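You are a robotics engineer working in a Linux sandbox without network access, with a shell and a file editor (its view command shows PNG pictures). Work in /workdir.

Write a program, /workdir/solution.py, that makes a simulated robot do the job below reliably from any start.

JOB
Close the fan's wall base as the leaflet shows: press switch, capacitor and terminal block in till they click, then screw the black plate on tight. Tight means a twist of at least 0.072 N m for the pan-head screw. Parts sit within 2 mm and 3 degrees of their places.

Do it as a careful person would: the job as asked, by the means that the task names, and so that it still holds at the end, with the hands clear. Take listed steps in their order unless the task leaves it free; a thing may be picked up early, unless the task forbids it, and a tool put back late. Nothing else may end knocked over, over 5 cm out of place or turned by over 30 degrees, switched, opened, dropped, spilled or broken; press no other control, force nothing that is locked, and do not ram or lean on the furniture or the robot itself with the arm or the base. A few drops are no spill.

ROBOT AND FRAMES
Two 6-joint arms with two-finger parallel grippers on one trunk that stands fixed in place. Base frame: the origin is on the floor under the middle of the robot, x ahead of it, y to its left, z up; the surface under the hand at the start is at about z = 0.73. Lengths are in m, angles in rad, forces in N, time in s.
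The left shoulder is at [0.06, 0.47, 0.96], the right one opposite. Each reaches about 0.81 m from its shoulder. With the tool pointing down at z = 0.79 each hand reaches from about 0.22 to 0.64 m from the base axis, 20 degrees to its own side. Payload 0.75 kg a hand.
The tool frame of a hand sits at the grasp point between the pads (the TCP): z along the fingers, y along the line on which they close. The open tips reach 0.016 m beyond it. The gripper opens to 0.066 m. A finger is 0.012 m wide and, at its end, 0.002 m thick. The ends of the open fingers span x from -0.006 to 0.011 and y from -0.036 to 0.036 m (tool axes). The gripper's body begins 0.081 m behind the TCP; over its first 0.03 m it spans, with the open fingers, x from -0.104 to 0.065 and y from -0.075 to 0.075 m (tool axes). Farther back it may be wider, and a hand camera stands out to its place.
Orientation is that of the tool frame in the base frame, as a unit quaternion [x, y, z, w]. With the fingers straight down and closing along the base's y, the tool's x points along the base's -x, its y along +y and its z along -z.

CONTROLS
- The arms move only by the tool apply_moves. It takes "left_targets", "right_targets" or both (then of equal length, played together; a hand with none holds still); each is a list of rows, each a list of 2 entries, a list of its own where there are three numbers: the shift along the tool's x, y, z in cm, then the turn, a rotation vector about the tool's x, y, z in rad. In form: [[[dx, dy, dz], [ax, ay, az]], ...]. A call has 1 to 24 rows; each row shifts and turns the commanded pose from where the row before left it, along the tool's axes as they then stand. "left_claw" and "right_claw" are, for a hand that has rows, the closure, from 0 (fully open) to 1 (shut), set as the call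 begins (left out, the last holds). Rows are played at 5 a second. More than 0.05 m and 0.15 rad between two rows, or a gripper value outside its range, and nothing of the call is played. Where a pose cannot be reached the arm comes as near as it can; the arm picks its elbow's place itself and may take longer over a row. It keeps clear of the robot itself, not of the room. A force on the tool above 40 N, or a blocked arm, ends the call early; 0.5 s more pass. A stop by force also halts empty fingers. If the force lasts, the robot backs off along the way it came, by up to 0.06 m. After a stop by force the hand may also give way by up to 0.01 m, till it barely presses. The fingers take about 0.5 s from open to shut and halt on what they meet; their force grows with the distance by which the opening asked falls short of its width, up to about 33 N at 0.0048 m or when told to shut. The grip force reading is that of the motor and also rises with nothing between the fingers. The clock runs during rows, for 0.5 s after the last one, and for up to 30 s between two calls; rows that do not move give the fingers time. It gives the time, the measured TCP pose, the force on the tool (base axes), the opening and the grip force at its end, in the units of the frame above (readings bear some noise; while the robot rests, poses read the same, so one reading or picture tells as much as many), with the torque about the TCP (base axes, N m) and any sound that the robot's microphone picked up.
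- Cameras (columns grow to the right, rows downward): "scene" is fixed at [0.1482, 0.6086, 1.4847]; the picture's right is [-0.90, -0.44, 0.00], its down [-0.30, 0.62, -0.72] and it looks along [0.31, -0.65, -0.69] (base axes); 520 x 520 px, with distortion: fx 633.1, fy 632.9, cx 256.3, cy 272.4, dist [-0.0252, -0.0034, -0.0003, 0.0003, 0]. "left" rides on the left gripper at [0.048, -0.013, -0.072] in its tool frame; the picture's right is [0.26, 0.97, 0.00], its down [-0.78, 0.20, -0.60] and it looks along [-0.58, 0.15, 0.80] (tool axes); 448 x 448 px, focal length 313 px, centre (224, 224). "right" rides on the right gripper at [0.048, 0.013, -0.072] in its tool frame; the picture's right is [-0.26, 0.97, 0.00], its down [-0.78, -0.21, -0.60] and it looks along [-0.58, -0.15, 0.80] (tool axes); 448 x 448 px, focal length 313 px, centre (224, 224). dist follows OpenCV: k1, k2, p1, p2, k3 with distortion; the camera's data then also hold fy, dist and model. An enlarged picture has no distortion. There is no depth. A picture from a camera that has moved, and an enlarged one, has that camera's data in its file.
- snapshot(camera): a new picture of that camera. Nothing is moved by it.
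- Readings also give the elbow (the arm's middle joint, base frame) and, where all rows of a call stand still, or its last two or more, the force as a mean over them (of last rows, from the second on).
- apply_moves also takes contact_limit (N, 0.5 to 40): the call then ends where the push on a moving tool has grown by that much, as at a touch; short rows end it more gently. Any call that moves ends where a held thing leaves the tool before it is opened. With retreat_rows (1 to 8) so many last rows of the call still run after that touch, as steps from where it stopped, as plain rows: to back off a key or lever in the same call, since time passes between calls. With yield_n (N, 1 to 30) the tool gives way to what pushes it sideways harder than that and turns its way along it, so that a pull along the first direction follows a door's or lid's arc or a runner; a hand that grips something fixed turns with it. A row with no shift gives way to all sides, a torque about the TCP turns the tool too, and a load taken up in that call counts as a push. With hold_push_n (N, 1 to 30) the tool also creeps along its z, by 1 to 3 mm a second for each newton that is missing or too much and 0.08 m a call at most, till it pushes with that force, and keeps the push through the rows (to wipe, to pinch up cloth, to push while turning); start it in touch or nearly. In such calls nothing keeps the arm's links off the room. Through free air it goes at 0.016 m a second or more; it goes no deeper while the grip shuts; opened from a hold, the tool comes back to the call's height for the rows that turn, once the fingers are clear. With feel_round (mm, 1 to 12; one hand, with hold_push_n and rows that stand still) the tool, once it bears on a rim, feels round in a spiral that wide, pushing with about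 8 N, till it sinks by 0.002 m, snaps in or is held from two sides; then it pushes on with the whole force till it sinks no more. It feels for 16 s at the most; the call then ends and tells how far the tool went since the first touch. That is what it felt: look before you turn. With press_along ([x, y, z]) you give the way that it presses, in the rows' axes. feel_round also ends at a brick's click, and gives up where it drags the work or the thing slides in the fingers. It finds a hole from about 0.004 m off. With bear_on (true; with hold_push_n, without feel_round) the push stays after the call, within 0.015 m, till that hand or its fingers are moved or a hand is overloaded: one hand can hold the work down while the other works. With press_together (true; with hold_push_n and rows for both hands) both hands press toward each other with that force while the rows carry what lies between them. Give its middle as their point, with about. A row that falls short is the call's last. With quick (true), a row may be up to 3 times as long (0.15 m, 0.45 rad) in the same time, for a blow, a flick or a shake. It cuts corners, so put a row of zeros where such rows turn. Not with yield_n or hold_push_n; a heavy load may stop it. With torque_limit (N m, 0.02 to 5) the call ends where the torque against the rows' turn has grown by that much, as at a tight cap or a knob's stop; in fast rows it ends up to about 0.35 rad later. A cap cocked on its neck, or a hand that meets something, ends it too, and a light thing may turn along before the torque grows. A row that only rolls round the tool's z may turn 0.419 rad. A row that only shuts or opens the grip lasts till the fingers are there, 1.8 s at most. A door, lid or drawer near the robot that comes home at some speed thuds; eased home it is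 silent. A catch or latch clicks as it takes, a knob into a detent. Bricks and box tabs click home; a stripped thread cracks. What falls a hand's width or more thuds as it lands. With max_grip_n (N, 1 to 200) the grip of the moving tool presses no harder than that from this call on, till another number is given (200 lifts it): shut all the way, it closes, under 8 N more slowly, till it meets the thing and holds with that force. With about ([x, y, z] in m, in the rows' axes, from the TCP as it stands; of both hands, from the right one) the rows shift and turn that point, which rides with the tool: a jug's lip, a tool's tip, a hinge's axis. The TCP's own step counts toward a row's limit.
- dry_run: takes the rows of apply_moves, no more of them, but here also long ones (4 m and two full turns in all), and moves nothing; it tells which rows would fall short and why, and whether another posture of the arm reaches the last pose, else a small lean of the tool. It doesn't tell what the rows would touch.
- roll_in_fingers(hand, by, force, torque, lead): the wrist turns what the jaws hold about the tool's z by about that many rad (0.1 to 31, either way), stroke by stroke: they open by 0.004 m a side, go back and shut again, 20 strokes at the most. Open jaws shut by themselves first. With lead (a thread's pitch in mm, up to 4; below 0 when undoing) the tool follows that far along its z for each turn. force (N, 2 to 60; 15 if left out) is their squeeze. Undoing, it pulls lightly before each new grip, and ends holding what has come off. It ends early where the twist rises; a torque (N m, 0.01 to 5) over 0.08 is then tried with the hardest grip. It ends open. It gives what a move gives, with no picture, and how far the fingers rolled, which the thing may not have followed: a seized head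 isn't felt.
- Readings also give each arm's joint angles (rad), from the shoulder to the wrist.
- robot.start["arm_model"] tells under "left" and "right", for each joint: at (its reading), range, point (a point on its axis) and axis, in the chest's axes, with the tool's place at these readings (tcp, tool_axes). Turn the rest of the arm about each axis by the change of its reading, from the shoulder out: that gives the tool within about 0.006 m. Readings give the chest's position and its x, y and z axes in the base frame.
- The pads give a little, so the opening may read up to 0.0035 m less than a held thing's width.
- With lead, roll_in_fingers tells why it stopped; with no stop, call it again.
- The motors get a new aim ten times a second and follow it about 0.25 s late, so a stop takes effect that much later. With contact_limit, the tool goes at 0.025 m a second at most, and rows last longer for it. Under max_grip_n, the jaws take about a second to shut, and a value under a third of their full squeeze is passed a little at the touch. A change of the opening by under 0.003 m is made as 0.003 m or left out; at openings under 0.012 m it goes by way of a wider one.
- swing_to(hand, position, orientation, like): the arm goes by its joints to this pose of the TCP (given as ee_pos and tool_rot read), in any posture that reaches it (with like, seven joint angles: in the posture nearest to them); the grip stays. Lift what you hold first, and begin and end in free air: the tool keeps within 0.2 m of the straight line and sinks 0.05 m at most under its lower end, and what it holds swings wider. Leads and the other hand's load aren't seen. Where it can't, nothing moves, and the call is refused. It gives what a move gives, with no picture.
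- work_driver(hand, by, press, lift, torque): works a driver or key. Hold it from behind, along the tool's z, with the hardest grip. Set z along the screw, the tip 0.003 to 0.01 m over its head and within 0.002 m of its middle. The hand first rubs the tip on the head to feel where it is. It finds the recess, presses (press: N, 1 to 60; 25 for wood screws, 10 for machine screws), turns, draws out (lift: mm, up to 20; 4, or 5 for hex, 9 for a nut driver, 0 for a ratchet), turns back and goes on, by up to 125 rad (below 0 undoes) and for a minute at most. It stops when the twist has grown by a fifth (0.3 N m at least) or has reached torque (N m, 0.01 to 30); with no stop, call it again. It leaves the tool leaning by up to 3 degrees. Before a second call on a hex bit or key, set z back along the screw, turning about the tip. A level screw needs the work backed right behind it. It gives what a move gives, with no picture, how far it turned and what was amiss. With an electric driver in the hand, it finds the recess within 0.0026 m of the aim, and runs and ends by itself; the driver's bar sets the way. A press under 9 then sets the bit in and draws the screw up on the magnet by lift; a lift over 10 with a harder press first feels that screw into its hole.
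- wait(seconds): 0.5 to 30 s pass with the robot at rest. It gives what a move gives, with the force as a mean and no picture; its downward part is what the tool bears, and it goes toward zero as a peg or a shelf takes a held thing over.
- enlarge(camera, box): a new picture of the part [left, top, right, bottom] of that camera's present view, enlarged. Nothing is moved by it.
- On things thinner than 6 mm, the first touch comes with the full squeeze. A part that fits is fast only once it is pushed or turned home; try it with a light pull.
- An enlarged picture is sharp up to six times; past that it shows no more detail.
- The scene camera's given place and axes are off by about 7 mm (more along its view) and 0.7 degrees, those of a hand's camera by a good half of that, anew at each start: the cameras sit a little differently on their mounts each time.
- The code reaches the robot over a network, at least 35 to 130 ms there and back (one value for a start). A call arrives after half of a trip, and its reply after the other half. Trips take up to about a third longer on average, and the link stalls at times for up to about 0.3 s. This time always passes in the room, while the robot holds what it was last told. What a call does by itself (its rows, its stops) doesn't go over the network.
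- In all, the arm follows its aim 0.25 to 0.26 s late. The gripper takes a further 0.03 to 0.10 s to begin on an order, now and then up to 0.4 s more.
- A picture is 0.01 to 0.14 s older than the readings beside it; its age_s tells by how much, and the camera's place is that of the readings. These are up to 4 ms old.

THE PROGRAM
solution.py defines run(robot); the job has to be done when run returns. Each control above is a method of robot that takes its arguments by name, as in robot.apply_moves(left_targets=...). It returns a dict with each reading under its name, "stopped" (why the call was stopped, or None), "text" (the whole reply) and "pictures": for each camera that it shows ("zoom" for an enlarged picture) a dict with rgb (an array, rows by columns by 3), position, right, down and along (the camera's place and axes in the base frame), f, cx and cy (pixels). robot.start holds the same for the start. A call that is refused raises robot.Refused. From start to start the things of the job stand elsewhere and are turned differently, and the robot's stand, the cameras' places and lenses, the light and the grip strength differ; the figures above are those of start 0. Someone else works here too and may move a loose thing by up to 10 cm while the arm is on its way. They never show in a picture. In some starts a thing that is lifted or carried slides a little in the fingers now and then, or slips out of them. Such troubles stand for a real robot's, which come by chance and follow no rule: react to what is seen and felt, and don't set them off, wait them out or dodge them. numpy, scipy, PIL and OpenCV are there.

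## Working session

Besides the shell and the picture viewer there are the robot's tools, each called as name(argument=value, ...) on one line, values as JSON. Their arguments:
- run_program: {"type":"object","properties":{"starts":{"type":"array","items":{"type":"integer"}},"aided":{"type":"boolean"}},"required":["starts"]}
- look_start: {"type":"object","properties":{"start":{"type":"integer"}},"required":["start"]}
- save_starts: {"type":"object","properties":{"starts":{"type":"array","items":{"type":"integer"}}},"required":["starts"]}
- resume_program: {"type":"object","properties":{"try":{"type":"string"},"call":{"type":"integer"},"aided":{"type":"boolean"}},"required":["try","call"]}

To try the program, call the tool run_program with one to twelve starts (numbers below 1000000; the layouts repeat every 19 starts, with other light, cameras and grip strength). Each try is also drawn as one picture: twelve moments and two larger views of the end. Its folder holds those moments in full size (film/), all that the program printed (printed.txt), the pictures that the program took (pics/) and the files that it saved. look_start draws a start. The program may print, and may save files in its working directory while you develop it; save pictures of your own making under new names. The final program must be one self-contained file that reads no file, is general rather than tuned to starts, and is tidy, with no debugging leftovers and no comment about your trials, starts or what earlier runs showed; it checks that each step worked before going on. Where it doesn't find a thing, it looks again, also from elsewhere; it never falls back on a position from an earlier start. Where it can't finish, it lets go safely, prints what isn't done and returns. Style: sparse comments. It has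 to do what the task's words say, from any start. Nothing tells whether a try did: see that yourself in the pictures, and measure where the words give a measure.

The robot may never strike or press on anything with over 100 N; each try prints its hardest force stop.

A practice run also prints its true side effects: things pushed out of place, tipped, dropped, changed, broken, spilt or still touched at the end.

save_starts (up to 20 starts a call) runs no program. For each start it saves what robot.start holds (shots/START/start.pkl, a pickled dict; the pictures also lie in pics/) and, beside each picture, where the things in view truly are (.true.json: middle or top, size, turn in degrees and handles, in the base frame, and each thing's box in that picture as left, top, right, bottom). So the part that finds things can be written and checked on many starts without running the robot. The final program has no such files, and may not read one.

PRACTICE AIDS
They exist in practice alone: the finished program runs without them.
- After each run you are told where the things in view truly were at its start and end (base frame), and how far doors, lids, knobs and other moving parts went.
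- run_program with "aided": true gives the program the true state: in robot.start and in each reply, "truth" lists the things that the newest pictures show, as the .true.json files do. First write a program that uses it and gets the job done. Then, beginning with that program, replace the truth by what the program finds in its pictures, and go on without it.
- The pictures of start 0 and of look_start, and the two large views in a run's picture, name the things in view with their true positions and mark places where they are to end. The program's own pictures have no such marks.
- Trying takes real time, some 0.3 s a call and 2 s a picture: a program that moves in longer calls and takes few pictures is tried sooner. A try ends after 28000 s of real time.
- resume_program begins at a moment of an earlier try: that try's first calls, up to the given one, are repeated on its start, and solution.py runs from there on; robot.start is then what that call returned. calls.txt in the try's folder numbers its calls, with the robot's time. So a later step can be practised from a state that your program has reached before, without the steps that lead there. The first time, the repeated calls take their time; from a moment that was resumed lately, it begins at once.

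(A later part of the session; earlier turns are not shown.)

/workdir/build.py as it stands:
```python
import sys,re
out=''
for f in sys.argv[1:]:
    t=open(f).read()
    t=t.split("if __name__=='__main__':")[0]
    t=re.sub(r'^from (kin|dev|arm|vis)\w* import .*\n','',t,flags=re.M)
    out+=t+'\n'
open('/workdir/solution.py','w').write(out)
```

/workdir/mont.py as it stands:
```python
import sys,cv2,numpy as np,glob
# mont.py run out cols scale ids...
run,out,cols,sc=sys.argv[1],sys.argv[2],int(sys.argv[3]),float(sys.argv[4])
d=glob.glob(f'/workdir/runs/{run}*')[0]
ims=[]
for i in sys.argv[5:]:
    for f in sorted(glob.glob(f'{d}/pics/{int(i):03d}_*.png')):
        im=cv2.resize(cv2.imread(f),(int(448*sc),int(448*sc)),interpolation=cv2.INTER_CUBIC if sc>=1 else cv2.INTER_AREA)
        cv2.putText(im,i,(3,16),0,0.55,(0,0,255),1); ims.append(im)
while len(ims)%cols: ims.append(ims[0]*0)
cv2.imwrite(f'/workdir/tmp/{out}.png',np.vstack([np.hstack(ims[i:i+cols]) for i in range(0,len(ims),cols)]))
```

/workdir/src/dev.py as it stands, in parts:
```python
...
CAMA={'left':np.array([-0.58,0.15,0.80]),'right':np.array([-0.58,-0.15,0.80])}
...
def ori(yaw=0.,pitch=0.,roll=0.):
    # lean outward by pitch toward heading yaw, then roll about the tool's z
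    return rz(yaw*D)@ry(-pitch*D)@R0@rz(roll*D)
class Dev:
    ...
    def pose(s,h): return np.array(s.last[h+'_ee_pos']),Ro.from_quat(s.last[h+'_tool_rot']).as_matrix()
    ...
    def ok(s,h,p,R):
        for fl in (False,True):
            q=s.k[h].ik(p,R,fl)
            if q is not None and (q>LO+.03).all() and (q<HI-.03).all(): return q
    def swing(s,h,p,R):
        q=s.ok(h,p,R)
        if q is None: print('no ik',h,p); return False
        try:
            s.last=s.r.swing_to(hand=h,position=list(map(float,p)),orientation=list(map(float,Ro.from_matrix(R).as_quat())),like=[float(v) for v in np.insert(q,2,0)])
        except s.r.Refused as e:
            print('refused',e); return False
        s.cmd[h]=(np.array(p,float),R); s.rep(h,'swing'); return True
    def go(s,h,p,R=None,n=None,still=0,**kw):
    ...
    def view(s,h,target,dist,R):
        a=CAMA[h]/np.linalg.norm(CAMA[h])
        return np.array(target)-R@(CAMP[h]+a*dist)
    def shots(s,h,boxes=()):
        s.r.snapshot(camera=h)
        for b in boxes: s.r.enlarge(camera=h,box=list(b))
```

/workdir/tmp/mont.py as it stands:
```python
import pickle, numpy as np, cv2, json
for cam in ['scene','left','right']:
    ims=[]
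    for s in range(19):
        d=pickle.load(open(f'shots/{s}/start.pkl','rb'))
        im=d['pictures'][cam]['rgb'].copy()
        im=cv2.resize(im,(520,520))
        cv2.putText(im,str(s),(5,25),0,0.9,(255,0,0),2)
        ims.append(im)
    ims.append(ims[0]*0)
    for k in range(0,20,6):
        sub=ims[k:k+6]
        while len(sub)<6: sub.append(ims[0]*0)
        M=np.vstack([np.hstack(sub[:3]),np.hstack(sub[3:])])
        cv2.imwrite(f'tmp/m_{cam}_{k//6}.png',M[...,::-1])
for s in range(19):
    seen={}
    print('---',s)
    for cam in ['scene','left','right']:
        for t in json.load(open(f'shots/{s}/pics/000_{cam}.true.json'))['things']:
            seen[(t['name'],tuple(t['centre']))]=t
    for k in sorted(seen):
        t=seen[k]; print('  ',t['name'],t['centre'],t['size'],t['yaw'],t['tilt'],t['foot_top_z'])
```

View /workdir/tmp/a.png

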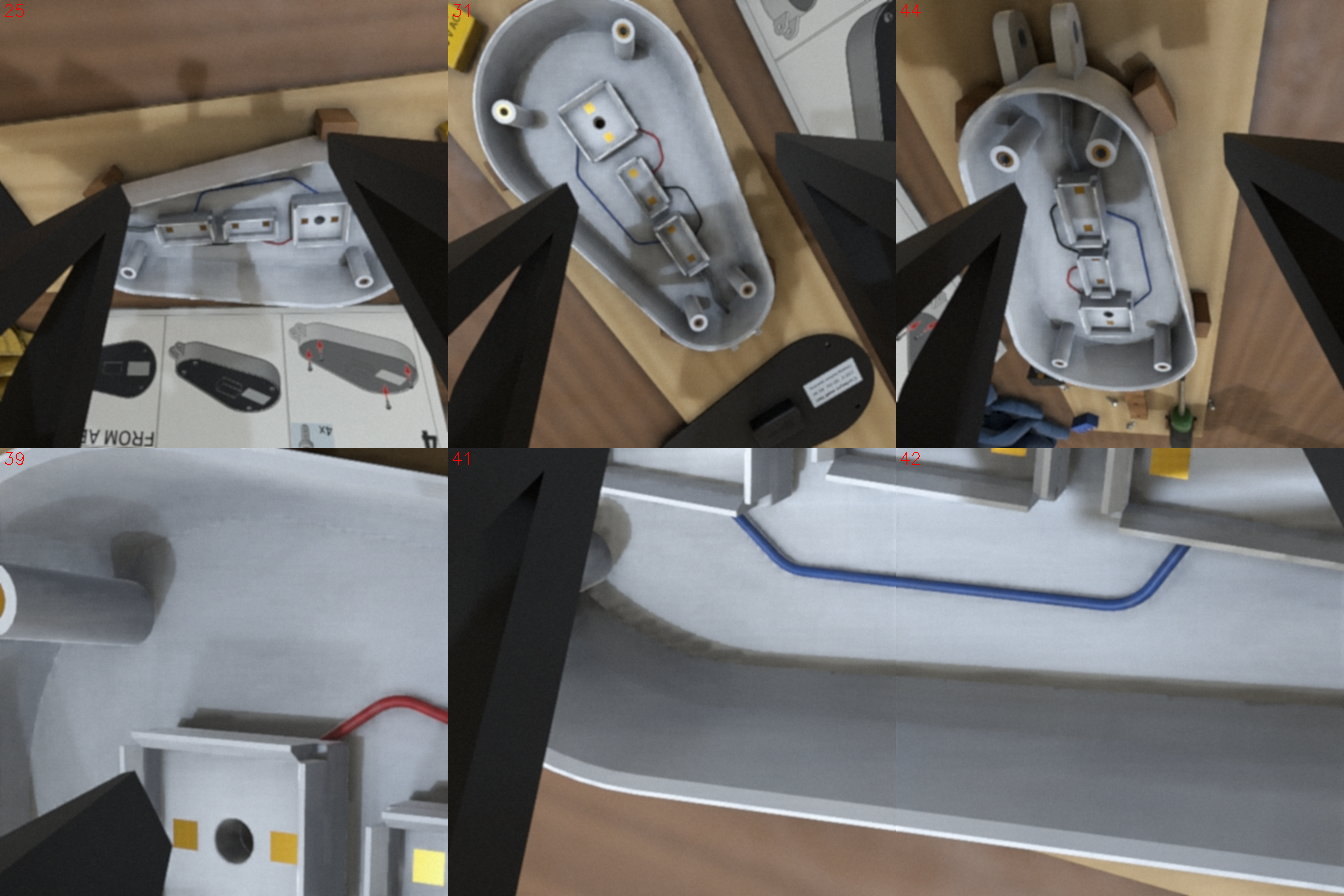

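```bash
cd /workdir; cat >> src/dev.py <<'E'
    def proj(s,pic,P):
        v=np.array(P)-pic['position']; z=v@pic['along']
        return np.array([pic['cx']+pic['f']*(v@pic['right'])/z,pic['cy']+pic['f']*(v@pic['down'])/z]),z
    def zoom(s,h,P,half):
        pic=s.r.snapshot(camera=h)['pictures'][h]
        (u,v),z=s.proj(pic,P); w=max(38,half*pic['f']/z); n=pic['rgb'].shape[0]
        u=np.clip(u,w,n-w); v=np.clip(v,w,n-w)
        return s.r.enlarge(camera=h,box=[int(u-w),int(v-w),int(u-w)+int(2*w),int(v-w)+int(2*w)])['pictures']['zoom']
    def truth(s):
        for t in s.r.snapshot(camera='scene').get('truth',[]): print('   ',t['name'],t.get('centre'),t.get('yaw'),t.get('tilt'))
    def fine(s,h,p,R=None,n=2):
        s.go(h,p,R)
        for i in range(n): s.go(h,s.cmd[h][0]+np.array(p)-s.pose(h)[0])
E
cat > tmp/e2.py <<'E'
def run(robot):
    d=Dev(robot)
    d.swing('left',[0.40,0.25,0.95],ori(-30))
    for tg,half,views in (([0.593,0.128,0.756],0.045,((-30,20,0),(-30,35,150))),([0.463,0.116,0.746],0.04,((-40,0,0),(-40,25,160),(-40,10,-90))),([0.591,0.313,0.747],0.04,((-20,10,0),(-20,25,150))),([0.542,0.237,0.743],0.02,((-20,0,0),(-20,25,150))),([0.451,0.16,0.754],0.025,((-40,0,90),))):
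        for v in views:
            R=ori(*v); p=d.view('left',tg,0.16,R)+[0,0,0.012]
            if d.swing('left',p,R): d.zoom('left',tg,half)
    d.swing('left',[0.513,0.25,0.84],ori(0,0,90))
    d.fine('left',[0.513,0.25,0.80])
    d.shots('left'); robot.snapshot(camera='scene')
    d.go('left',d.cmd['left'][0]+[0,0,-0.06],contact_limit=6)
    d.truth()
E
python3 build.py src/kin.py src/dev.py tmp/e2.py
```

```text
(no output)
```

run_program(starts=[0], aided=true)

```text
start 0: the program ran to its end; ended at 35 s after 39 calls; force stops 0; side effects: wb board is still touched; picture: runs/004_start0/film.png
truly, at the start (base frame, m): black hanger plate middle [0.481, -0.304, 0.748], turned 176.0 degrees; rotary switch block middle [0.593, 0.128, 0.756], turned -18.0 degrees; plug-in capacitor middle [0.463, 0.116, 0.746], turned -152.0 degrees; terminal block middle [0.591, 0.313, 0.747], turned -136.0 degrees; pan-head screw middle [0.542, 0.237, 0.743], turned -41.0 degrees; pan-head screw middle [0.523, 0.325, 0.743], turned -135.0 degrees; pan-head screw middle [0.412, 0.254, 0.733], turned -167.0 degrees; pan-head screw middle [0.6, 0.2, 0.743], turned 2.0 degrees; open base housing middle [0.513, -0.054, 0.769], turned -90.0 degrees; cradle board middle [0.513, -0.058, 0.749], turned -90.0 degrees; green screwdriver middle [0.451, 0.247, 0.754], turned -90.0 degrees; wall base leaflet middle [0.746, -0.083, 0.863], turned -91.0 degrees
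truly, at the end (base frame, m): black hanger plate middle [0.481, -0.304, 0.748], turned 176.0 degrees; rotary switch block middle [0.593, 0.128, 0.756], turned -4.0 degrees; plug-in capacitor middle [0.463, 0.116, 0.746], turned -152.0 degrees; terminal block middle [0.591, 0.313, 0.747], turned -136.0 degrees; pan-head screw middle [0.542, 0.238, 0.742], turned 8.0 degrees; pan-head screw middle [0.523, 0.326, 0.742], turned 176.0 degrees; pan-head screw middle [0.412, 0.254, 0.733], turned -167.0 degrees; green screwdriver middle [0.451, 0.247, 0.754], turned -90.0 degrees; blue shorts middle [0.752, 0.333, 0.763], its own corners (two of the hem, then the upper outer ends) [[0.804, 0.324, 0.731], [0.799, 0.441, 0.731], [0.691, 0.455, 0.733], [0.664, 0.306, 0.733]], the middle of its top edge [0.736, 0.411, 0.731], 18% lying open; open base housing middle [0.513, -0.054, 0.769], turned -90.0 degrees; cradle board middle [0.513, -0.058, 0.749], turned -90.0 degrees; wall base leaflet middle [0.746, -0.083, 0.863], turned -91.0 degrees
 gap 0.0661 0.1 None
swing left t 15.7 p [0.4333 0.0867 0.8059] err [-1.7  5.8 -9.2] dq [-6. 10. 13.  1. -3. -4.] F [-2.1, 3.7, 1.5] T [0.07, 0.1, -0.08] gap 0.0661 0.0 None
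swing left t 17.9 p [0.5294 0.3207 0.7888] err [ -7.2  -0.4 -17.6] dq [ 6. 33.  4. -3. -0.  6.] F [8.8, -3.2, -4.6] T [0.07, 0.05, 0.05] gap 0.0661 0.1 None
swing left t 20.8 p [0.5999 0.3395 0.8136] err [ -8.2  -1.3 -10.3] dq [ 5.  8. 17.  1.  4.  5.] F [-8.6, 1.4, 1.9] T [0.08, 0.14, 0.04] gap 0.0661 0.0 None
swing left t 23.9 p [0.4912 0.2464 0.8026] err [-4.9  4.4 -8.5] dq [-2.  9. 16. -2. -2. -4.] F [-8.2, 5.5, 2.4] T [-0.11, -0.04, -0.07] gap 0.0661 0.1 None
swing left t 26.7 p [0.5519 0.265  0.8002] err [ -7.2   0.2 -19.7] dq [ 5. 33.  6. -4.  0. 11.] F [8.2, -4.2, -5.0] T [-0.01, 0.13, 0.08] gap 0.0661 0.0 None
swing left t 28.2 p [0.4673 0.2064 0.814 ] err [-4.1  5.  -8.1] dq [-2.  7. 18. -5. -5. -5.] F [-7.5, 4.7, 2.1] T [0.05, -0.11, -0.16] gap 0.0661 0.1 None
swing left t 29.6 p [0.5073 0.2519 0.8317] err [-5.7  1.9 -8.3] dq [ 2.  8. 16. -2. -1. -8.] F [-9.8, 5.4, 1.4] T [0.05, -0.1, -0.14] gap 0.0661 0.1 None
go left t 30.6 p [0.5111 0.2497 0.795 ] err [-1.9 -0.3 -5. ] dq [ 2. 13. -6.  0.  8. -7.] F [0.5, -0.7, 3.2] T [0.06, 0.05, -0.11] gap 0.0661 0.2 None
go left t 31.3 p [0.5099 0.2512 0.7946] err [ -5.    0.9 -10.4] dq [ 2. 17.  7.  0. -2. -5.] F [0.4, -1.7, 0.2] T [0.02, -0.12, -0.04] gap 0.0661 0.1 None
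go left t 32.1 p [0.5106 0.2511 0.7988] err [ -7.4   2.  -11.6] dq [ 3. 15. 15.  0. -2. -5.] F [-7.4, 3.6, 0.4] T [0.02, -0.1, -0.08] gap 0.0661 0.1 None
go left t 35.2 p [0.5146 0.2494 0.7569] err [-3.4  0.3  6.5] dq [  3. -14.   4.   0.  24.  -5.] F [0.2, 0.7, 2.2] T [-0.11, -0.17, -0.01] gap 0.0658 0.0 stopped in row 3 (left hand): the force on the tool changed by as much as was asked; the commanded pose now lies on the row's line, as far along as the tool got
    black hanger plate [0.481, -0.304, 0.748] 176.0 0
    rotary switch block [0.593, 0.128, 0.756] -4.0 90
    plug-in capacitor [0.463, 0.116, 0.746] -152.0 90
    terminal block [0.591, 0.313, 0.747] -136.0 90
    pan-head screw [0.542, 0.238, 0.742] 8.0 78
    pan-head screw [0.523, 0.326, 0.742] 176.0 78
    pan-head screw [0.412, 0.254, 0.733] -167.0 78
    green screwdriver [0.451, 0.247, 0.754] -90.0 0
    blue shorts [0.752, 0.333, 0.763] None None
    open base housing [0.513, -0.054, 0.769] -90.0 0
    cradle board [0.513, -0.058, 0.749] -90.0 0
    wall base leaflet [0.746, -0.083, 0.863] -91.0 0
```

```bash
cd /workdir; Z=$(ls runs/004_start0/pics | grep zoom.png | cut -c1-3 | tr '\n' ' '); echo $Z; python3 mont.py 004 a 4 0.85 $Z; head -8 runs/004_start0/printed.txt
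```

```text
004 008 011 015 018 022 025 029 032 035
swing left t 1.4 p [0.3981 0.2489 0.9476] err [-1.9 -1.1 -2.4] dq [ 5.  6. -1. -2.  8. 12.] F [-0.9, -1.0, 3.5] T [0.02, 0.06, 0.16] gap 0.0661 0.0 None
swing left t 2.8 p [0.5284 0.1558 0.7949] err [ -6.    6.7 -10.4] dq [-4.  7. 18.  1.  6. -6.] F [-8.3, 5.6, 2.7] T [0.0, 0.07, -0.02] gap 0.0661 0.1 None
swing left t 5.7 p [0.5976 0.1588 0.8208] err [ -7.2   0.7 -12.3] dq [ 6. 10. 17. -4.  0.  7.] F [-9.8, 4.6, 1.7] T [-0.09, -0.07, 0.06] gap 0.0661 0.1 None
swing left t 8.5 p [0.4186 0.1419 0.7964] err [ -3.    5.5 -17.7] dq [-3. 33.  3. -2. -4. -2.] F [8.9, -7.9, -5.3] T [-0.09, 0.0, -0.06] gap 0.0661 0.0 None
swing left t 11.5 p [0.4807 0.1307 0.805 ] err [ -7.3   2.1 -20. ] dq [ 6. 36.  2. -5.  8.  7.] F [5.0, -6.0, -3.8] T [0.09, 0.07, 0.07] gap 0.0661 0.1 None
swing left t 15.7 p [0.4333 0.0867 0.8059] err [-1.7  5.8 -9.2] dq [-6. 10. 13.  1. -3. -4.] F [-2.1, 3.7, 1.5] T [0.07, 0.1, -0.08] gap 0.0661 0.0 None
swing left t 17.9 p [0.5294 0.3207 0.7888] err [ -7.2  -0.4 -17.6] dq [ 6. 33.  4. -3. -0.  6.] F [8.8, -3.2, -4.6] T [0.07, 0.05, 0.05] gap 0.0661 0.1 None
swing left t 20.8 p [0.5999 0.3395 0.8136] err [ -8.2  -1.3 -10.3] dq [ 5.  8. 17.  1.  4.  5.] F [-8.6, 1.4, 1.9] T [0.08, 0.14, 0.04] gap 0.0661 0.0 None
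```

View /workdir/tmp/a.png

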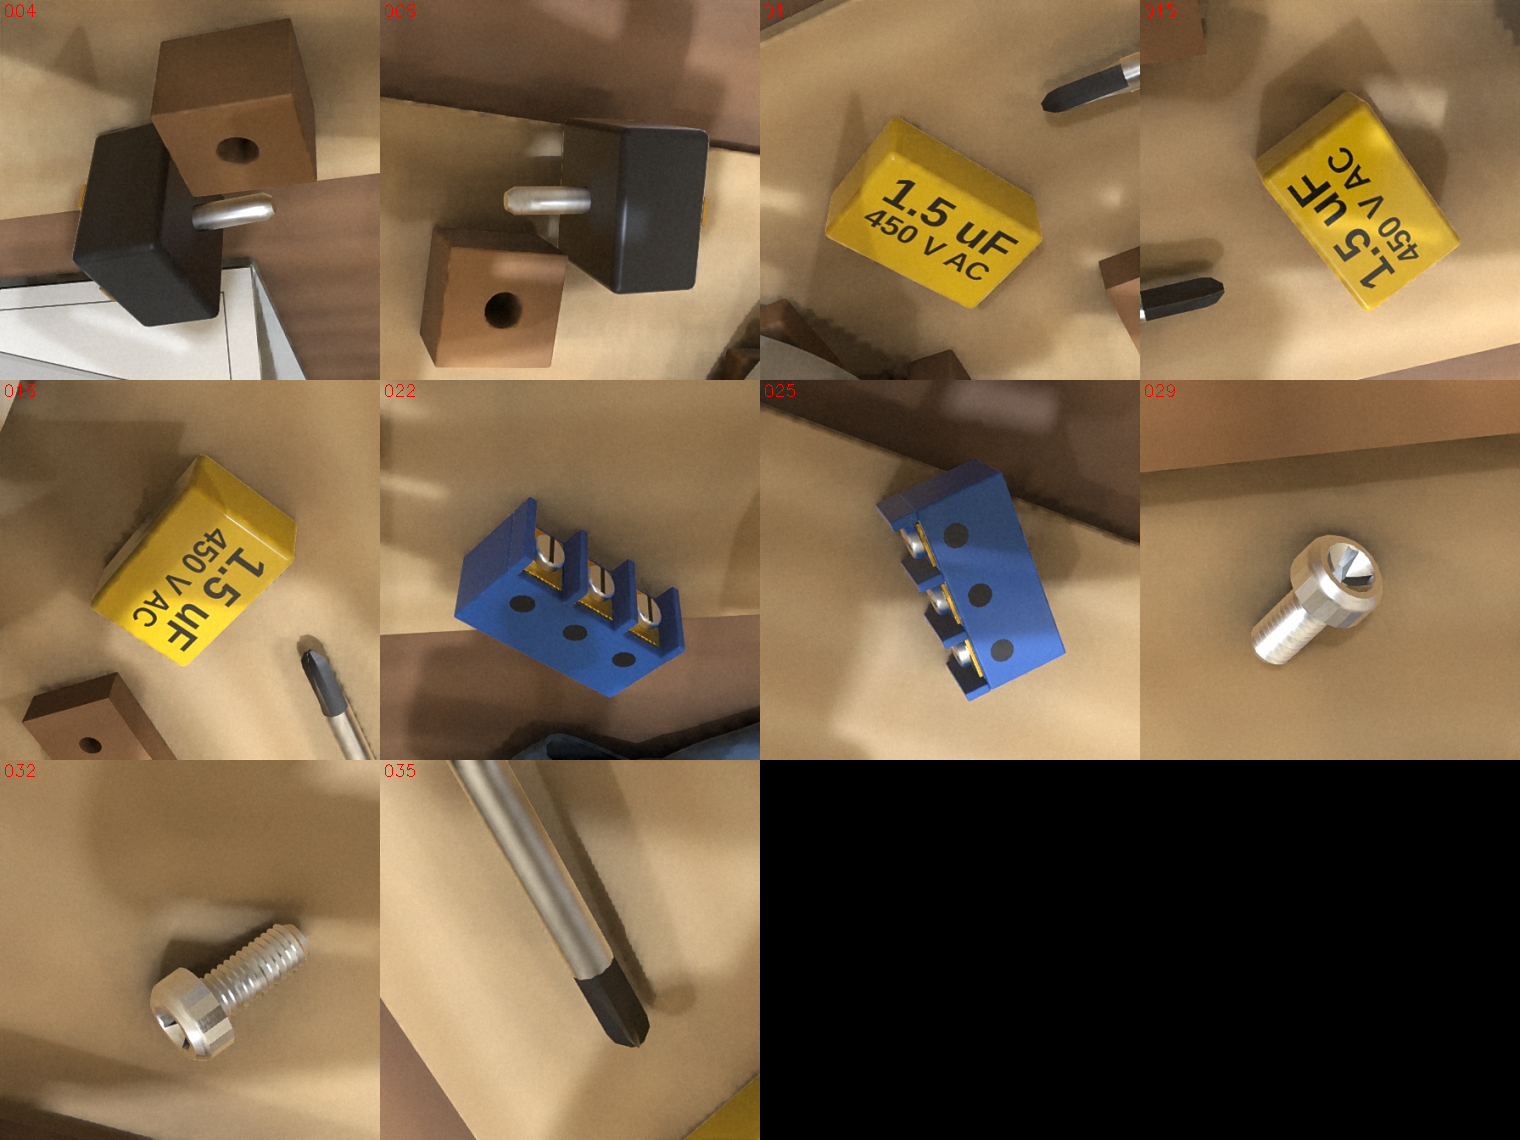

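View /workdir/runs/004_start0/film.png

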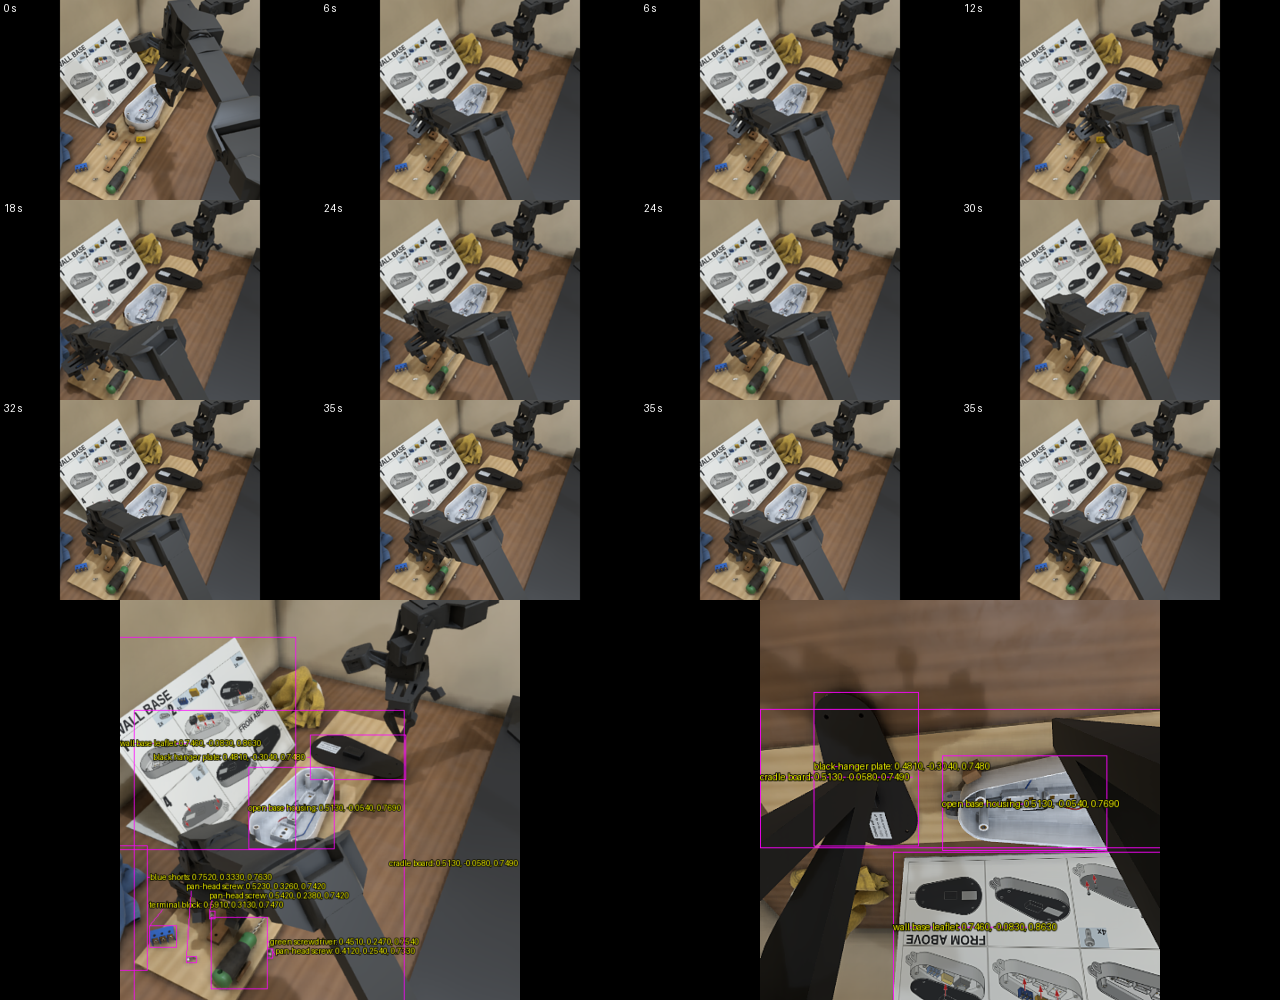

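```bash
cd /workdir; tail -3 runs/004_start0/calls.txt; cat > tmp/e3.py <<'E'
def run(robot):
    d=Dev(robot)
    d.go('left',d.cmd['left'][0]+[0,0,0.003],claw=1.0,still=4)
    for i in range(4):
        d.go('left',d.cmd['left'][0]+[-0.008,0,0],n=2)
    d.truth()
    d.go('left',d.pose('left')[0]+[0,0,0.005],claw=0.0,still=4)
    d.go('left',d.cmd['left'][0]+[0,0,0.12])
    d.truth()
    R=ori(45,20,45)
    d.swing('right',[0.46,-0.12,0.87],R)
    R=ori(40,10,40+90)
    d.swing('right',[0.468,-0.10,0.84],R)
    d.shots('right')
    d.fine('right',[0.466,-0.10,0.79],n=1)
    d.shots('right')
    d.go('right',d.cmd['right'][0],claw=1.0,still=4)
    for i in range(3):
        d.go('right',d.cmd['right'][0]+[0,0,0.012],n=2)
    d.truth()
E
python3 build.py src/kin.py src/dev.py tmp/e3.py
```

```text
37 32.2 s snapshot
38 35.2 s apply_moves
39 35.3 s snapshot
```

resume_program(try="004_start0", call=39, aided=true)

```text
start 0: the program ran to its end; ended at 54 s after 20 calls; force stops 0; side effects: wb housing is still touched; picture: runs/005_start0/film.png
truly, at the start (base frame, m): black hanger plate middle [0.481, -0.304, 0.748], turned 176.0 degrees; rotary switch block middle [0.593, 0.128, 0.756], turned -18.0 degrees; plug-in capacitor middle [0.463, 0.116, 0.746], turned -152.0 degrees; terminal block middle [0.591, 0.313, 0.747], turned -136.0 degrees; pan-head screw middle [0.542, 0.237, 0.743], turned -41.0 degrees; pan-head screw middle [0.523, 0.325, 0.743], turned -135.0 degrees; pan-head screw middle [0.412, 0.254, 0.733], turned -167.0 degrees; pan-head screw middle [0.6, 0.2, 0.743], turned 2.0 degrees; open base housing middle [0.513, -0.054, 0.769], turned -90.0 degrees; cradle board middle [0.513, -0.058, 0.749], turned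 -90.0 degrees; green screwdriver middle [0.451, 0.247, 0.754], turned -90.0 degrees; wall base leaflet middle [0.746, -0.083, 0.863], turned -91.0 degrees
truly, at the end (base frame, m): black hanger plate middle [0.479, -0.303, 0.748], turned 178.0 degrees; rotary switch block middle [0.58, 0.132, 0.756], turned -22.0 degrees; plug-in capacitor middle [0.45, 0.117, 0.746], turned -151.0 degrees; terminal block middle [0.573, 0.317, 0.747], turned -135.0 degrees; pan-head screw middle [0.529, 0.243, 0.742], turned 31.0 degrees; pan-head screw middle [0.503, 0.329, 0.742], turned 158.0 degrees; pan-head screw middle [0.394, 0.251, 0.733], turned 36.0 degrees; pan-head screw middle [0.585, 0.205, 0.742], turned 52.0 degrees; open base housing middle [0.506, -0.055, 0.792], turned -91.0 degrees; cradle board middle [0.505, -0.056, 0.749], turned -89.0 degrees; green screwdriver middle [0.434, 0.247, 0.754], turned -89.0 degrees; wall base leaflet middle [0.746, -0.083, 0.863], turned -91.0 degrees; blue shorts middle [0.752, 0.333, 0.763], its own corners (two of the hem, then the upper outer ends) [[0.804, 0.324, 0.731], [0.799, 0.441, 0.731], [0.691, 0.455, 0.733], [0.664, 0.306, 0.733]], the middle of its top edge [0.736, 0.411, 0.731], 18% lying open; yellow t-shirt middle [0.729, -0.453, 0.765], its own corners (two of the hem, then the upper outer ends) [[0.81, -0.458, 0.732], [0.734, -0.476, 0.731], [0.713, -0.355, 0.731], [0.79, -0.526, 0.733]], the middle of its top edge [0.637, -0.4, 0.732], 17% lying open
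7, 0.316, 0.747] -135.0 90
    pan-head screw [0.526, 0.242, 0.742] 31.0 78
    pan-head screw [0.5, 0.328, 0.742] 158.0 78
    pan-head screw [0.394, 0.251, 0.733] 36.0 78
    pan-head screw [0.582, 0.204, 0.742] 52.0 78
    green screwdriver [0.431, 0.247, 0.754] -89.0 0
    blue shorts [0.752, 0.333, 0.763] None None
    open base housing [0.501, -0.053, 0.769] -89.0 0
    cradle board [0.501, -0.057, 0.749] -89.0 0
    wall base leaflet [0.746, -0.083, 0.863] -91.0 0
swing right t 45.4 p [ 0.4581 -0.1203  0.8653] err [-1.9 -0.3 -4.7] dq [ 1. 10. -4.  4. 12.  2.] F [1.3, 1.6, 3.7] T [-0.08, 0.06, -0.09] gap 0.0661 0.0 None
swing right t 47.3 p [ 0.4648 -0.1063  0.8289] err [ -3.2  -6.3 -11.1] dq [ -6.   9.  21.   5.  -5. -14.] F [-8.8, -8.9, 0.2] T [0.07, -0.05, 0.1] gap 0.0661 0.0 None
go right t 48.4 p [ 0.4661 -0.1031  0.7861] err [ 0.1 -3.1 -3.9] dq [ -7.   7.   1.   8.   3. -14.] F [1.9, 1.2, 1.8] T [-0.05, 0.14, 0.11] gap 0.0661 0.1 None
go right t 49.1 p [ 0.4626 -0.1023  0.7848] err [-3.3 -5.4 -9.1] dq [ -4.   9.  15.   8.  -4. -14.] F [-7.1, -6.7, 2.4] T [0.1, -0.06, 0.08] gap 0.0661 0.0 None
go right t 51.2 p [ 0.4585 -0.1015  0.7833] err [ -7.4  -4.6 -10.6] dq [  3.  12.  13.   1.  10. -16.] F [-5.7, -6.6, 4.6] T [-0.03, 0.24, 0.37] gap 0.0031 33.0 None
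go right t 52.1 p [ 0.4573 -0.1019  0.7837] err [ -8.6  -5.  -22.2] dq [  4.  32.  16.   3.  -6. -17.] F [-4.1, -2.4, -7.2] T [0.06, 0.05, 0.31] gap 0.0022 33.0 None
go right t 53.1 p [ 0.4556 -0.1029  0.7864] err [-10.3  -6.  -31.5] dq [  4.  50.  15.   3.  -7. -18.] F [2.6, 2.4, -10.6] T [0.15, -0.02, 0.34] gap 0.0022 33.2 None
go right t 54.1 p [ 0.4556 -0.1041  0.8015] err [-10.3  -7.2 -28.4] dq [  3.  40.  18.   1.   1. -13.] F [-0.5, -0.1, -7.1] T [-0.08, 0.02, 0.1] gap 0.002 33.1 None
    black hanger plate [0.479, -0.303, 0.748] 178.0 0
    rotary switch block [0.58, 0.132, 0.756] -22.0 90
    plug-in capacitor [0.45, 0.117, 0.746] -151.0 90
    terminal block [0.573, 0.317, 0.747] -135.0 90
    pan-head screw [0.529, 0.243, 0.742] 31.0 78
    pan-head screw [0.503, 0.329, 0.742] 158.0 78
    pan-head screw [0.394, 0.251, 0.733] 36.0 78
    pan-head screw [0.585, 0.205, 0.742] 52.0 78
    open base housing [0.506, -0.055, 0.792] -91.0 5
    cradle board [0.505, -0.056, 0.749] -89.0 0
    green screwdriver [0.434, 0.247, 0.754] -89.0 0
    wall base leaflet [0.746, -0.083, 0.863] -91.0 0
    blue shorts [0.752, 0.333, 0.763] None None
    yellow t-shirt [0.729, -0.453, 0.765] None None
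```

```bash
cd /workdir; grep -v '^    ' runs/005_start0/printed.txt | head -8
```

```text
go left t 36.9 p [0.5126 0.2491 0.7572] err [-2.  -0.2 -2.5] dq [ 3.  6.  0. -2.  4.  0.] F [1.7, -2.2, 0.3] T [0.26, 0.15, 0.08] gap 0.0238 33.0 None
go left t 37.9 p [0.512  0.2496 0.7572] err [ 5.4  0.3 -2.5] dq [ -4.  11. -12.  -0. -12.  -3.] F [15.5, -7.2, -0.5] T [0.28, 0.33, 0.06] gap 0.0238 33.5 None
go left t 38.8 p [0.5047 0.2495 0.7572] err [ 6.1  0.2 -2.5] dq [ -6.  13. -18.   3.  -9.   2.] F [14.4, -6.1, -0.9] T [0.19, -0.19, 0.28] gap 0.0238 33.2 None
go left t 39.8 p [0.4965 0.2504 0.7572] err [ 5.9  1.1 -2.5] dq [ -9.  12. -14.   7.  -8.   7.] F [14.4, -7.3, 0.5] T [0.33, 0.1, 0.41] gap 0.0238 32.8 None
go left t 40.8 p [0.4883 0.2509 0.7572] err [ 5.7  1.6 -2.5] dq [-11.  11. -13.   7.  -9.  11.] F [14.2, -8.7, -0.3] T [0.24, 0.13, 0.59] gap 0.0238 33.1 None
go left t 42.4 p [0.4858 0.2513 0.7608] err [-2.5  0.4 -1.4] dq [ 3. -1.  8. -0. -1. -1.] F [-5.2, 2.1, 0.1] T [0.04, 0.01, 0.11] gap 0.0658 0.1 None
go left t 43.8 p [0.4848 0.2517 0.8701] err [ -3.5   0.8 -12.1] dq [  3.  17.  12.  -0. -11.  -3.] F [0.7, -0.2, -5.1] T [0.0, -0.07, -0.06] gap 0.0658 0.0 None
swing right t 45.4 p [ 0.4581 -0.1203  0.8653] err [-1.9 -0.3 -4.7] dq [ 1. 10. -4.  4. 12.  2.] F [1.3, 1.6, 3.7] T [-0.08, 0.06, -0.09] gap 0.0661 0.0 None
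```

```bash
cd /workdir
cat >> src/dev.py <<'E'
    log=[]
    def rec(s,h,tag,boxes=()):
        e={'tag':tag,'hand':h,'q':s.q(h),'read':{k:v for k,v in s.last.items() if k.startswith(h)},'cmd':s.cmd[h]}
        r=s.r.snapshot(camera=h); e['pic']=r['pictures'][h]; e['truth']=r.get('truth')
        e['zooms']=[s.r.enlarge(camera=h,box=list(b))['pictures']['zoom'] for b in boxes]
        s.log.append(e); return e
    def box(s,pic,P,half):
        (u,v),z=s.proj(pic,P); w=min(224,max(38,half*pic['f']/z)); n=pic['rgb'].shape[0]
        u=np.clip(u,w,n-w); v=np.clip(v,w,n-w)
        return [int(u-w),int(v-w),int(u-w)+int(2*w),int(v-w)+int(2*w)]
    def addzoom(s,e,P,half):
        e['zooms'].append(s.r.enlarge(camera=e['hand'],box=s.box(e['pic'],P,half))['pictures']['zoom'])
    def save(s):
        import pickle; pickle.dump(s.log,open('log.pkl','wb'))
E
cat > tmp/e4.py <<'E'
def run(robot):
    d=Dev(robot); rng=np.random.default_rng(1)
    T={t['name']:np.array(t['centre']) for t in robot.start['truth']}
    H=T['open base housing']
    d.swing('left',[0.3,0.35,0.98],ori(0))
    for h,other,n in (('right','left',22),('left','right',12)):
        S=d.k[h].S; yaw0=np.degrees(np.arctan2(H[1]-S[1],H[0]-S[0])); k=0
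        rolls=np.linspace(-165,165,n)
        while k<n:
            R=ori(yaw0+rng.uniform(-30,30),rng.uniform(0,45),rolls[k]+rng.uniform(-25,25))
            a=R@CAMA[h]
            if a[2]>-0.72: 
                if rng.random()<0.002: k+=1
                continue
            tg=H+[0,0.01,0]+R[:,0]*0.02
            p=d.view(h,tg,rng.uniform(0.21,0.3),R)
            q=d.ok(h,p,R)
            if q is None or q[2]<0.5 or p[0]>0.5 or p[2]<0.86 or abs(q[4])<0.25:
                if rng.random()<0.002: k+=1
                continue
            k+=1
            if d.swing(h,p,R):
                d.go(h,p)
                e=d.rec(h,'housing')
                for dy in (-0.055,0.075): d.addzoom(e,H+[0,dy,0],0.075)
        d.swing(h,[0.3,-0.35*d.k[h].sg,0.98],ori(0))
    d.save()
E
python3 build.py src/kin.py src/dev.py tmp/e4.py
```

```text
(no output)
```

run_program(starts=[1,7], aided=true)

```text
start 1: the program ran to its end; ended at 105 s after 173 calls; force stops 0; side effects: none; picture: runs/006_start1/film.png
truly, at the start (base frame, m): black hanger plate middle [0.4, -0.345, 0.748], turned 130.0 degrees; rotary switch block middle [0.531, 0.114, 0.756], turned 178.0 degrees; plug-in capacitor middle [0.477, 0.317, 0.746], turned 98.0 degrees; terminal block middle [0.358, 0.087, 0.744], turned -63.0 degrees; pan-head screw middle [0.564, 0.213, 0.738], turned 8.0 degrees; pan-head screw middle [0.561, 0.185, 0.733], turned 155.0 degrees; pan-head screw middle [0.485, 0.145, 0.742], turned 144.0 degrees; pan-head screw middle [0.494, 0.258, 0.742], turned 90.0 degrees; green screwdriver middle [0.401, 0.247, 0.754], turned -90.0 degrees; open base housing middle [0.463, -0.054, 0.769], turned -90.0 degrees; cradle board middle [0.463, -0.058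, 0.749], turned -90.0 degrees; blue shorts middle [0.702, 0.333, 0.763], its own corners (two of the hem, then the upper outer ends) [[0.754, 0.324, 0.731], [0.749, 0.441, 0.731], [0.641, 0.456, 0.733], [0.614, 0.306, 0.733]], the middle of its top edge [0.685, 0.411, 0.731], 18% lying open
truly, at the end (base frame, m): black hanger plate middle [0.4, -0.345, 0.748], turned 130.0 degrees; rotary switch block middle [0.531, 0.114, 0.756], turned 178.0 degrees; plug-in capacitor middle [0.477, 0.317, 0.746], turned 98.0 degrees; terminal block middle [0.358, 0.087, 0.744], turned -63.0 degrees; pan-head screw middle [0.564, 0.213, 0.738], turned 8.0 degrees; pan-head screw middle [0.561, 0.185, 0.733], turned 155.0 degrees; pan-head screw middle [0.485, 0.145, 0.742], turned 144.0 degrees; pan-head screw middle [0.494, 0.258, 0.742], turned 90.0 degrees; green screwdriver middle [0.401, 0.247, 0.754], turned -90.0 degrees; open base housing middle [0.463, -0.054, 0.769], turned -90.0 degrees; cradle board middle [0.463, -0.058, 0.749], turned -90.0 degrees; yellow t-shirt middle [0.679, -0.453, 0.765], its own corners (two of the hem, then the upper outer ends) [[0.76, -0.457, 0.732], [0.684, -0.476, 0.731], [0.663, -0.354, 0.731], [0.74, -0.526, 0.733]], the middle of its top edge [0.588, -0.4, 0.732], 17% lying open
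[ 0.3185 -0.0667  0.8893] err [ -2.4   2.8 -24.4] dq [ 0. 37.  9.  5. -2. -9.] F [9.5, -18.7, 0.6] T [0.1, 0.1, -0.07] gap 0.0659 0.0 None
swing left t 85.3 p [ 0.3378 -0.0103  0.858 ] err [ -3.2   2.8 -21.6] dq [ 2. 41. -2. -0.  4.  8.] F [7.6, -14.1, -2.5] T [0.04, 0.09, 0.1] gap 0.0659 0.1 None
go left t 86.1 p [ 0.3379 -0.0102  0.8584] err [ -3.1   2.9 -21.2] dq [ 2. 39.  0. -2.  3.  6.] F [7.5, -14.3, -1.5] T [0.05, 0.13, 0.11] gap 0.0659 0.0 None
swing left t 87.6 p [ 0.3661 -0.0044  0.8547] err [ -2.5   4.6 -11. ] dq [ 0.  7. 22. -3. -4.  8.] F [-9.0, 13.6, -0.7] T [-0.02, -0.09, 0.09] gap 0.0659 0.1 None
go left t 88.4 p [ 0.3661 -0.0046  0.8548] err [ -2.5   4.4 -10.9] dq [ 0.  9. 20. -1. -4.  8.] F [-7.9, 14.1, -0.2] T [-0.05, -0.13, 0.06] gap 0.0659 0.1 None
swing left t 90.5 p [0.4107 0.102  0.8931] err [ -2.6   1.  -17.7] dq [ 3. 39. -6.  0.  9.  6.] F [7.2, -9.6, -2.0] T [0.02, 0.12, 0.1] gap 0.0659 0.1 None
go left t 91.3 p [0.4106 0.1022 0.893 ] err [ -2.7   1.2 -17.8] dq [ 3. 37. -4.  0.  9.  6.] F [7.9, -9.8, -1.4] T [0.05, 0.14, 0.11] gap 0.0659 0.0 None
swing left t 93.0 p [0.4559 0.1187 0.8998] err [ -6.1   3.1 -18.2] dq [ 5. 21. 20. -2. -1. 11.] F [-1.9, 2.4, -3.0] T [0.04, 0.11, 0.08] gap 0.0659 0.2 None
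go left t 93.8 p [0.456  0.1186 0.9001] err [ -6.    3.  -17.9] dq [ 5. 21. 20. -2. -1.  9.] F [-2.3, 0.6, -2.7] T [0.04, 0.14, 0.07] gap 0.0659 0.0 None
swing left t 95.6 p [0.4824 0.1052 0.9217] err [ -4.3   0.4 -11.1] dq [ 6.  8. 21. -4. -6.  2.] F [-11.6, 9.8, -2.0] T [0.05, -0.07, 0.05] gap 0.0659 0.0 None
go left t 96.5 p [0.4824 0.1051 0.9221] err [ -4.3   0.3 -10.7] dq [ 4. 15.  9. -4.  6.  2.] F [-11.6, 10.6, -1.4] T [-0.06, -0.12, 0.02] gap 0.0659 0.0 None
swing left t 99.0 p [0.4835 0.02   0.8663] err [ -0.8   5.5 -24.1] dq [-5. 35.  1.  6.  7. -0.] F [7.3, -10.1, -2.7] T [0.01, 0.12, 0.17] gap 0.0659 0.1 None
go left t 99.9 p [0.4835 0.02   0.8665] err [ -0.8   5.5 -23.9] dq [-5. 35.  1.  5.  7. -1.] F [6.8, -7.7, -4.4] T [0.01, 0.12, 0.17] gap 0.0659 0.2 None
swing left t 101.3 p [0.4765 0.002  0.8885] err [ -3.2   4.4 -13.5] dq [-0.  7. 23. -3. -7. 15.] F [-6.3, 10.6, 1.0] T [-0.14, 0.05, -0.01] gap 0.0659 0.0 None
go left t 102.2 p [0.4769 0.0029 0.8885] err [ -2.8   5.3 -13.5] dq [-0.  9. 21. -5. -1. 12.] F [-6.9, 8.6, 0.8] T [-0.18, 0.03, 0.04] gap 0.0659 0.1 None
swing left t 105.2 p [0.3001 0.3493 0.9752] err [ 0.1 -0.7 -4.8] dq [ 5. 15.  2. -3. -4. -7.] F [7.0, -3.7, 1.0] T [0.04, -0.07, -0.1] gap 0.0659 0.0 None

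start 7: the program ran to its end; ended at 89 s after 173 calls; force stops 0; side effects: none; picture: runs/006_start7/film.png
truly, at the start (base frame, m): black hanger plate middle [0.422, -0.358, 0.748], turned -124.0 degrees; rotary switch block middle [0.559, 0.13, 0.756], turned 12.0 degrees; plug-in capacitor middle [0.522, 0.193, 0.746], turned -27.0 degrees; terminal block middle [0.521, 0.307, 0.75], turned -90.0 degrees; pan-head screw middle [0.468, 0.342, 0.742], turned -59.0 degrees; pan-head screw middle [0.35, 0.191, 0.733], turned -4.0 degrees; pan-head screw middle [0.552, 0.281, 0.742], turned 84.0 degrees; pan-head screw middle [0.573, 0.229, 0.733], turned 79.0 degrees; green screwdriver middle [0.401, 0.247, 0.754], turned -90.0 degrees; open base housing middle [0.463, -0.054, 0.769], turned -90.0 degrees; cradle board middle [0.463, -0.058, 0.749], turned -90.0 degrees; blue shorts middle [0.702, 0.333, 0.763], its own corners (two of the hem, then the upper outer ends) [[0.754, 0.324, 0.731], [0.749, 0.441, 0.731], [0.641, 0.455, 0.733], [0.614, 0.306, 0.733]], the middle of its top edge [0.686, 0.411, 0.731], 18% lying open; wall base leaflet middle [0.717, -0.045, 0.863], turned -86.0 degrees
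truly, at the end (base frame, m): black hanger plate middle [0.422, -0.358, 0.748], turned -124.0 degrees; rotary switch block middle [0.559, 0.13, 0.756], turned 12.0 degrees; plug-in capacitor middle [0.522, 0.193, 0.746], turned -27.0 degrees; terminal block middle [0.521, 0.307, 0.75], turned -90.0 degrees; pan-head screw middle [0.468, 0.342, 0.742], turned -59.0 degrees; pan-head screw middle [0.35, 0.191, 0.733], turned -4.0 degrees; pan-head screw middle [0.552, 0.281, 0.742], turned 84.0 degrees; pan-head screw middle [0.573, 0.229, 0.733], turned 79.0 degrees; green screwdriver middle [0.401, 0.247, 0.754], turned -90.0 degrees; open base housing middle [0.463, -0.054, 0.769], turned -90.0 degrees; cradle board middle [0.463, -0.058, 0.749], turned -90.0 degrees; yellow t-shirt middle [0.679, -0.453, 0.765], its own corners (two of the hem, then the upper outer ends) [[0.76, -0.458, 0.732], [0.684, -0.476, 0.731], [0.663, -0.355, 0.731], [0.74, -0.526, 0.733]], the middle of its top edge [0.587, -0.4, 0.732], 17% lying open
3194 -0.0667  0.8892] err [ -1.5   2.8 -24.5] dq [ 0. 42. -1.  3.  5. -7.] F [9.1, -19.1, 0.4] T [0.1, 0.12, -0.08] gap 0.0659 0.1 None
swing left t 72.4 p [ 0.3374 -0.0106  0.8578] err [ -3.6   2.5 -21.8] dq [ 4. 38.  1.  2.  1. 11.] F [7.8, -14.6, -0.9] T [0.06, 0.14, 0.18] gap 0.0659 0.1 None
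go left t 73.2 p [ 0.3373 -0.0104  0.8578] err [ -3.7   2.7 -21.8] dq [ 4. 38.  3.  2. -1.  9.] F [8.0, -14.8, -1.6] T [0.06, 0.14, 0.12] gap 0.0659 0.1 None
swing left t 74.3 p [ 0.3651 -0.0039  0.8545] err [ -3.5   5.1 -11.2] dq [ 0.  7. 25. -1. -4.  7.] F [-9.7, 14.1, -0.1] T [-0.02, -0.14, 0.1] gap 0.0659 0.1 None
go left t 75.0 p [ 0.3651 -0.0043  0.8545] err [ -3.5   4.7 -11.2] dq [ 0. 11. 18. -0.  1.  5.] F [-9.6, 14.3, -0.4] T [-0.01, -0.1, 0.06] gap 0.0659 0.1 None
swing left t 76.8 p [0.4099 0.101  0.8928] err [ -3.4   0.  -18. ] dq [ 5. 35. -1.  0.  4. 10.] F [8.7, -11.2, -0.9] T [0.03, 0.1, 0.11] gap 0.0659 0.0 None
go left t 77.5 p [0.4097 0.1014 0.8928] err [ -3.6   0.4 -18. ] dq [ 5. 35.  1.  0.  4.  4.] F [8.0, -9.4, -1.2] T [0.01, 0.04, 0.11] gap 0.0659 0.0 None
swing left t 78.8 p [0.4557 0.1189 0.9012] err [ -6.3   3.3 -16.8] dq [ 3. 19. 20.  3.  3.  2.] F [-5.3, 5.1, -1.7] T [0.07, 0.09, 0.13] gap 0.0659 0.1 None
go left t 79.6 p [0.456  0.1187 0.9014] err [ -6.    3.1 -16.6] dq [ 3. 19. 18.  3.  3.  2.] F [-4.9, 4.0, -2.0] T [0.05, 0.06, 0.1] gap 0.0659 0.0 None
swing left t 81.0 p [0.4817 0.1058 0.9213] err [ -5.    1.  -11.5] dq [ 4.  8. 25. -3. -4.  5.] F [-12.3, 10.9, -2.3] T [0.0, -0.11, 0.09] gap 0.0659 0.0 None
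go left t 81.7 p [0.4818 0.1057 0.9214] err [ -4.9   0.9 -11.4] dq [ 4.  8. 23. -1. -3.  5.] F [-14.4, 11.3, -3.0] T [-0.01, -0.13, 0.06] gap 0.0659 0.2 None
swing left t 83.8 p [0.4844 0.0196 0.8662] err [  0.1   5.1 -24.2] dq [-5. 39. -1.  1.  6.  9.] F [8.0, -10.2, -4.3] T [-0.01, 0.15, 0.13] gap 0.0659 0.2 None
go left t 84.6 p [0.4844 0.0196 0.8664] err [  0.1   5.1 -24. ] dq [-5. 37. -1. -1.  6.  9.] F [8.8, -9.7, -3.7] T [0.04, 0.12, 0.16] gap 0.0659 0.0 None
swing left t 85.6 p [0.4765 0.0026 0.8881] err [ -3.2   5.  -13.9] dq [-2.  7. 23.  1. -7. 10.] F [-7.6, 11.6, 1.7] T [-0.16, 0.07, 0.05] gap 0.0659 0.0 None
go left t 86.4 p [0.4767 0.0028 0.8881] err [ -3.    5.2 -13.9] dq [-2.  7. 23.  1. -5. 10.] F [-7.6, 9.6, 1.9] T [-0.19, 0.06, 0.05] gap 0.0659 0.0 None
swing left t 89.1 p [0.3001 0.3491 0.9754] err [ 0.1 -0.9 -4.6] dq [  4.  18.   0.  -2.   1. -10.] F [6.3, -3.9, 0.3] T [0.02, -0.12, -0.09] gap 0.0659 0.0 None
```

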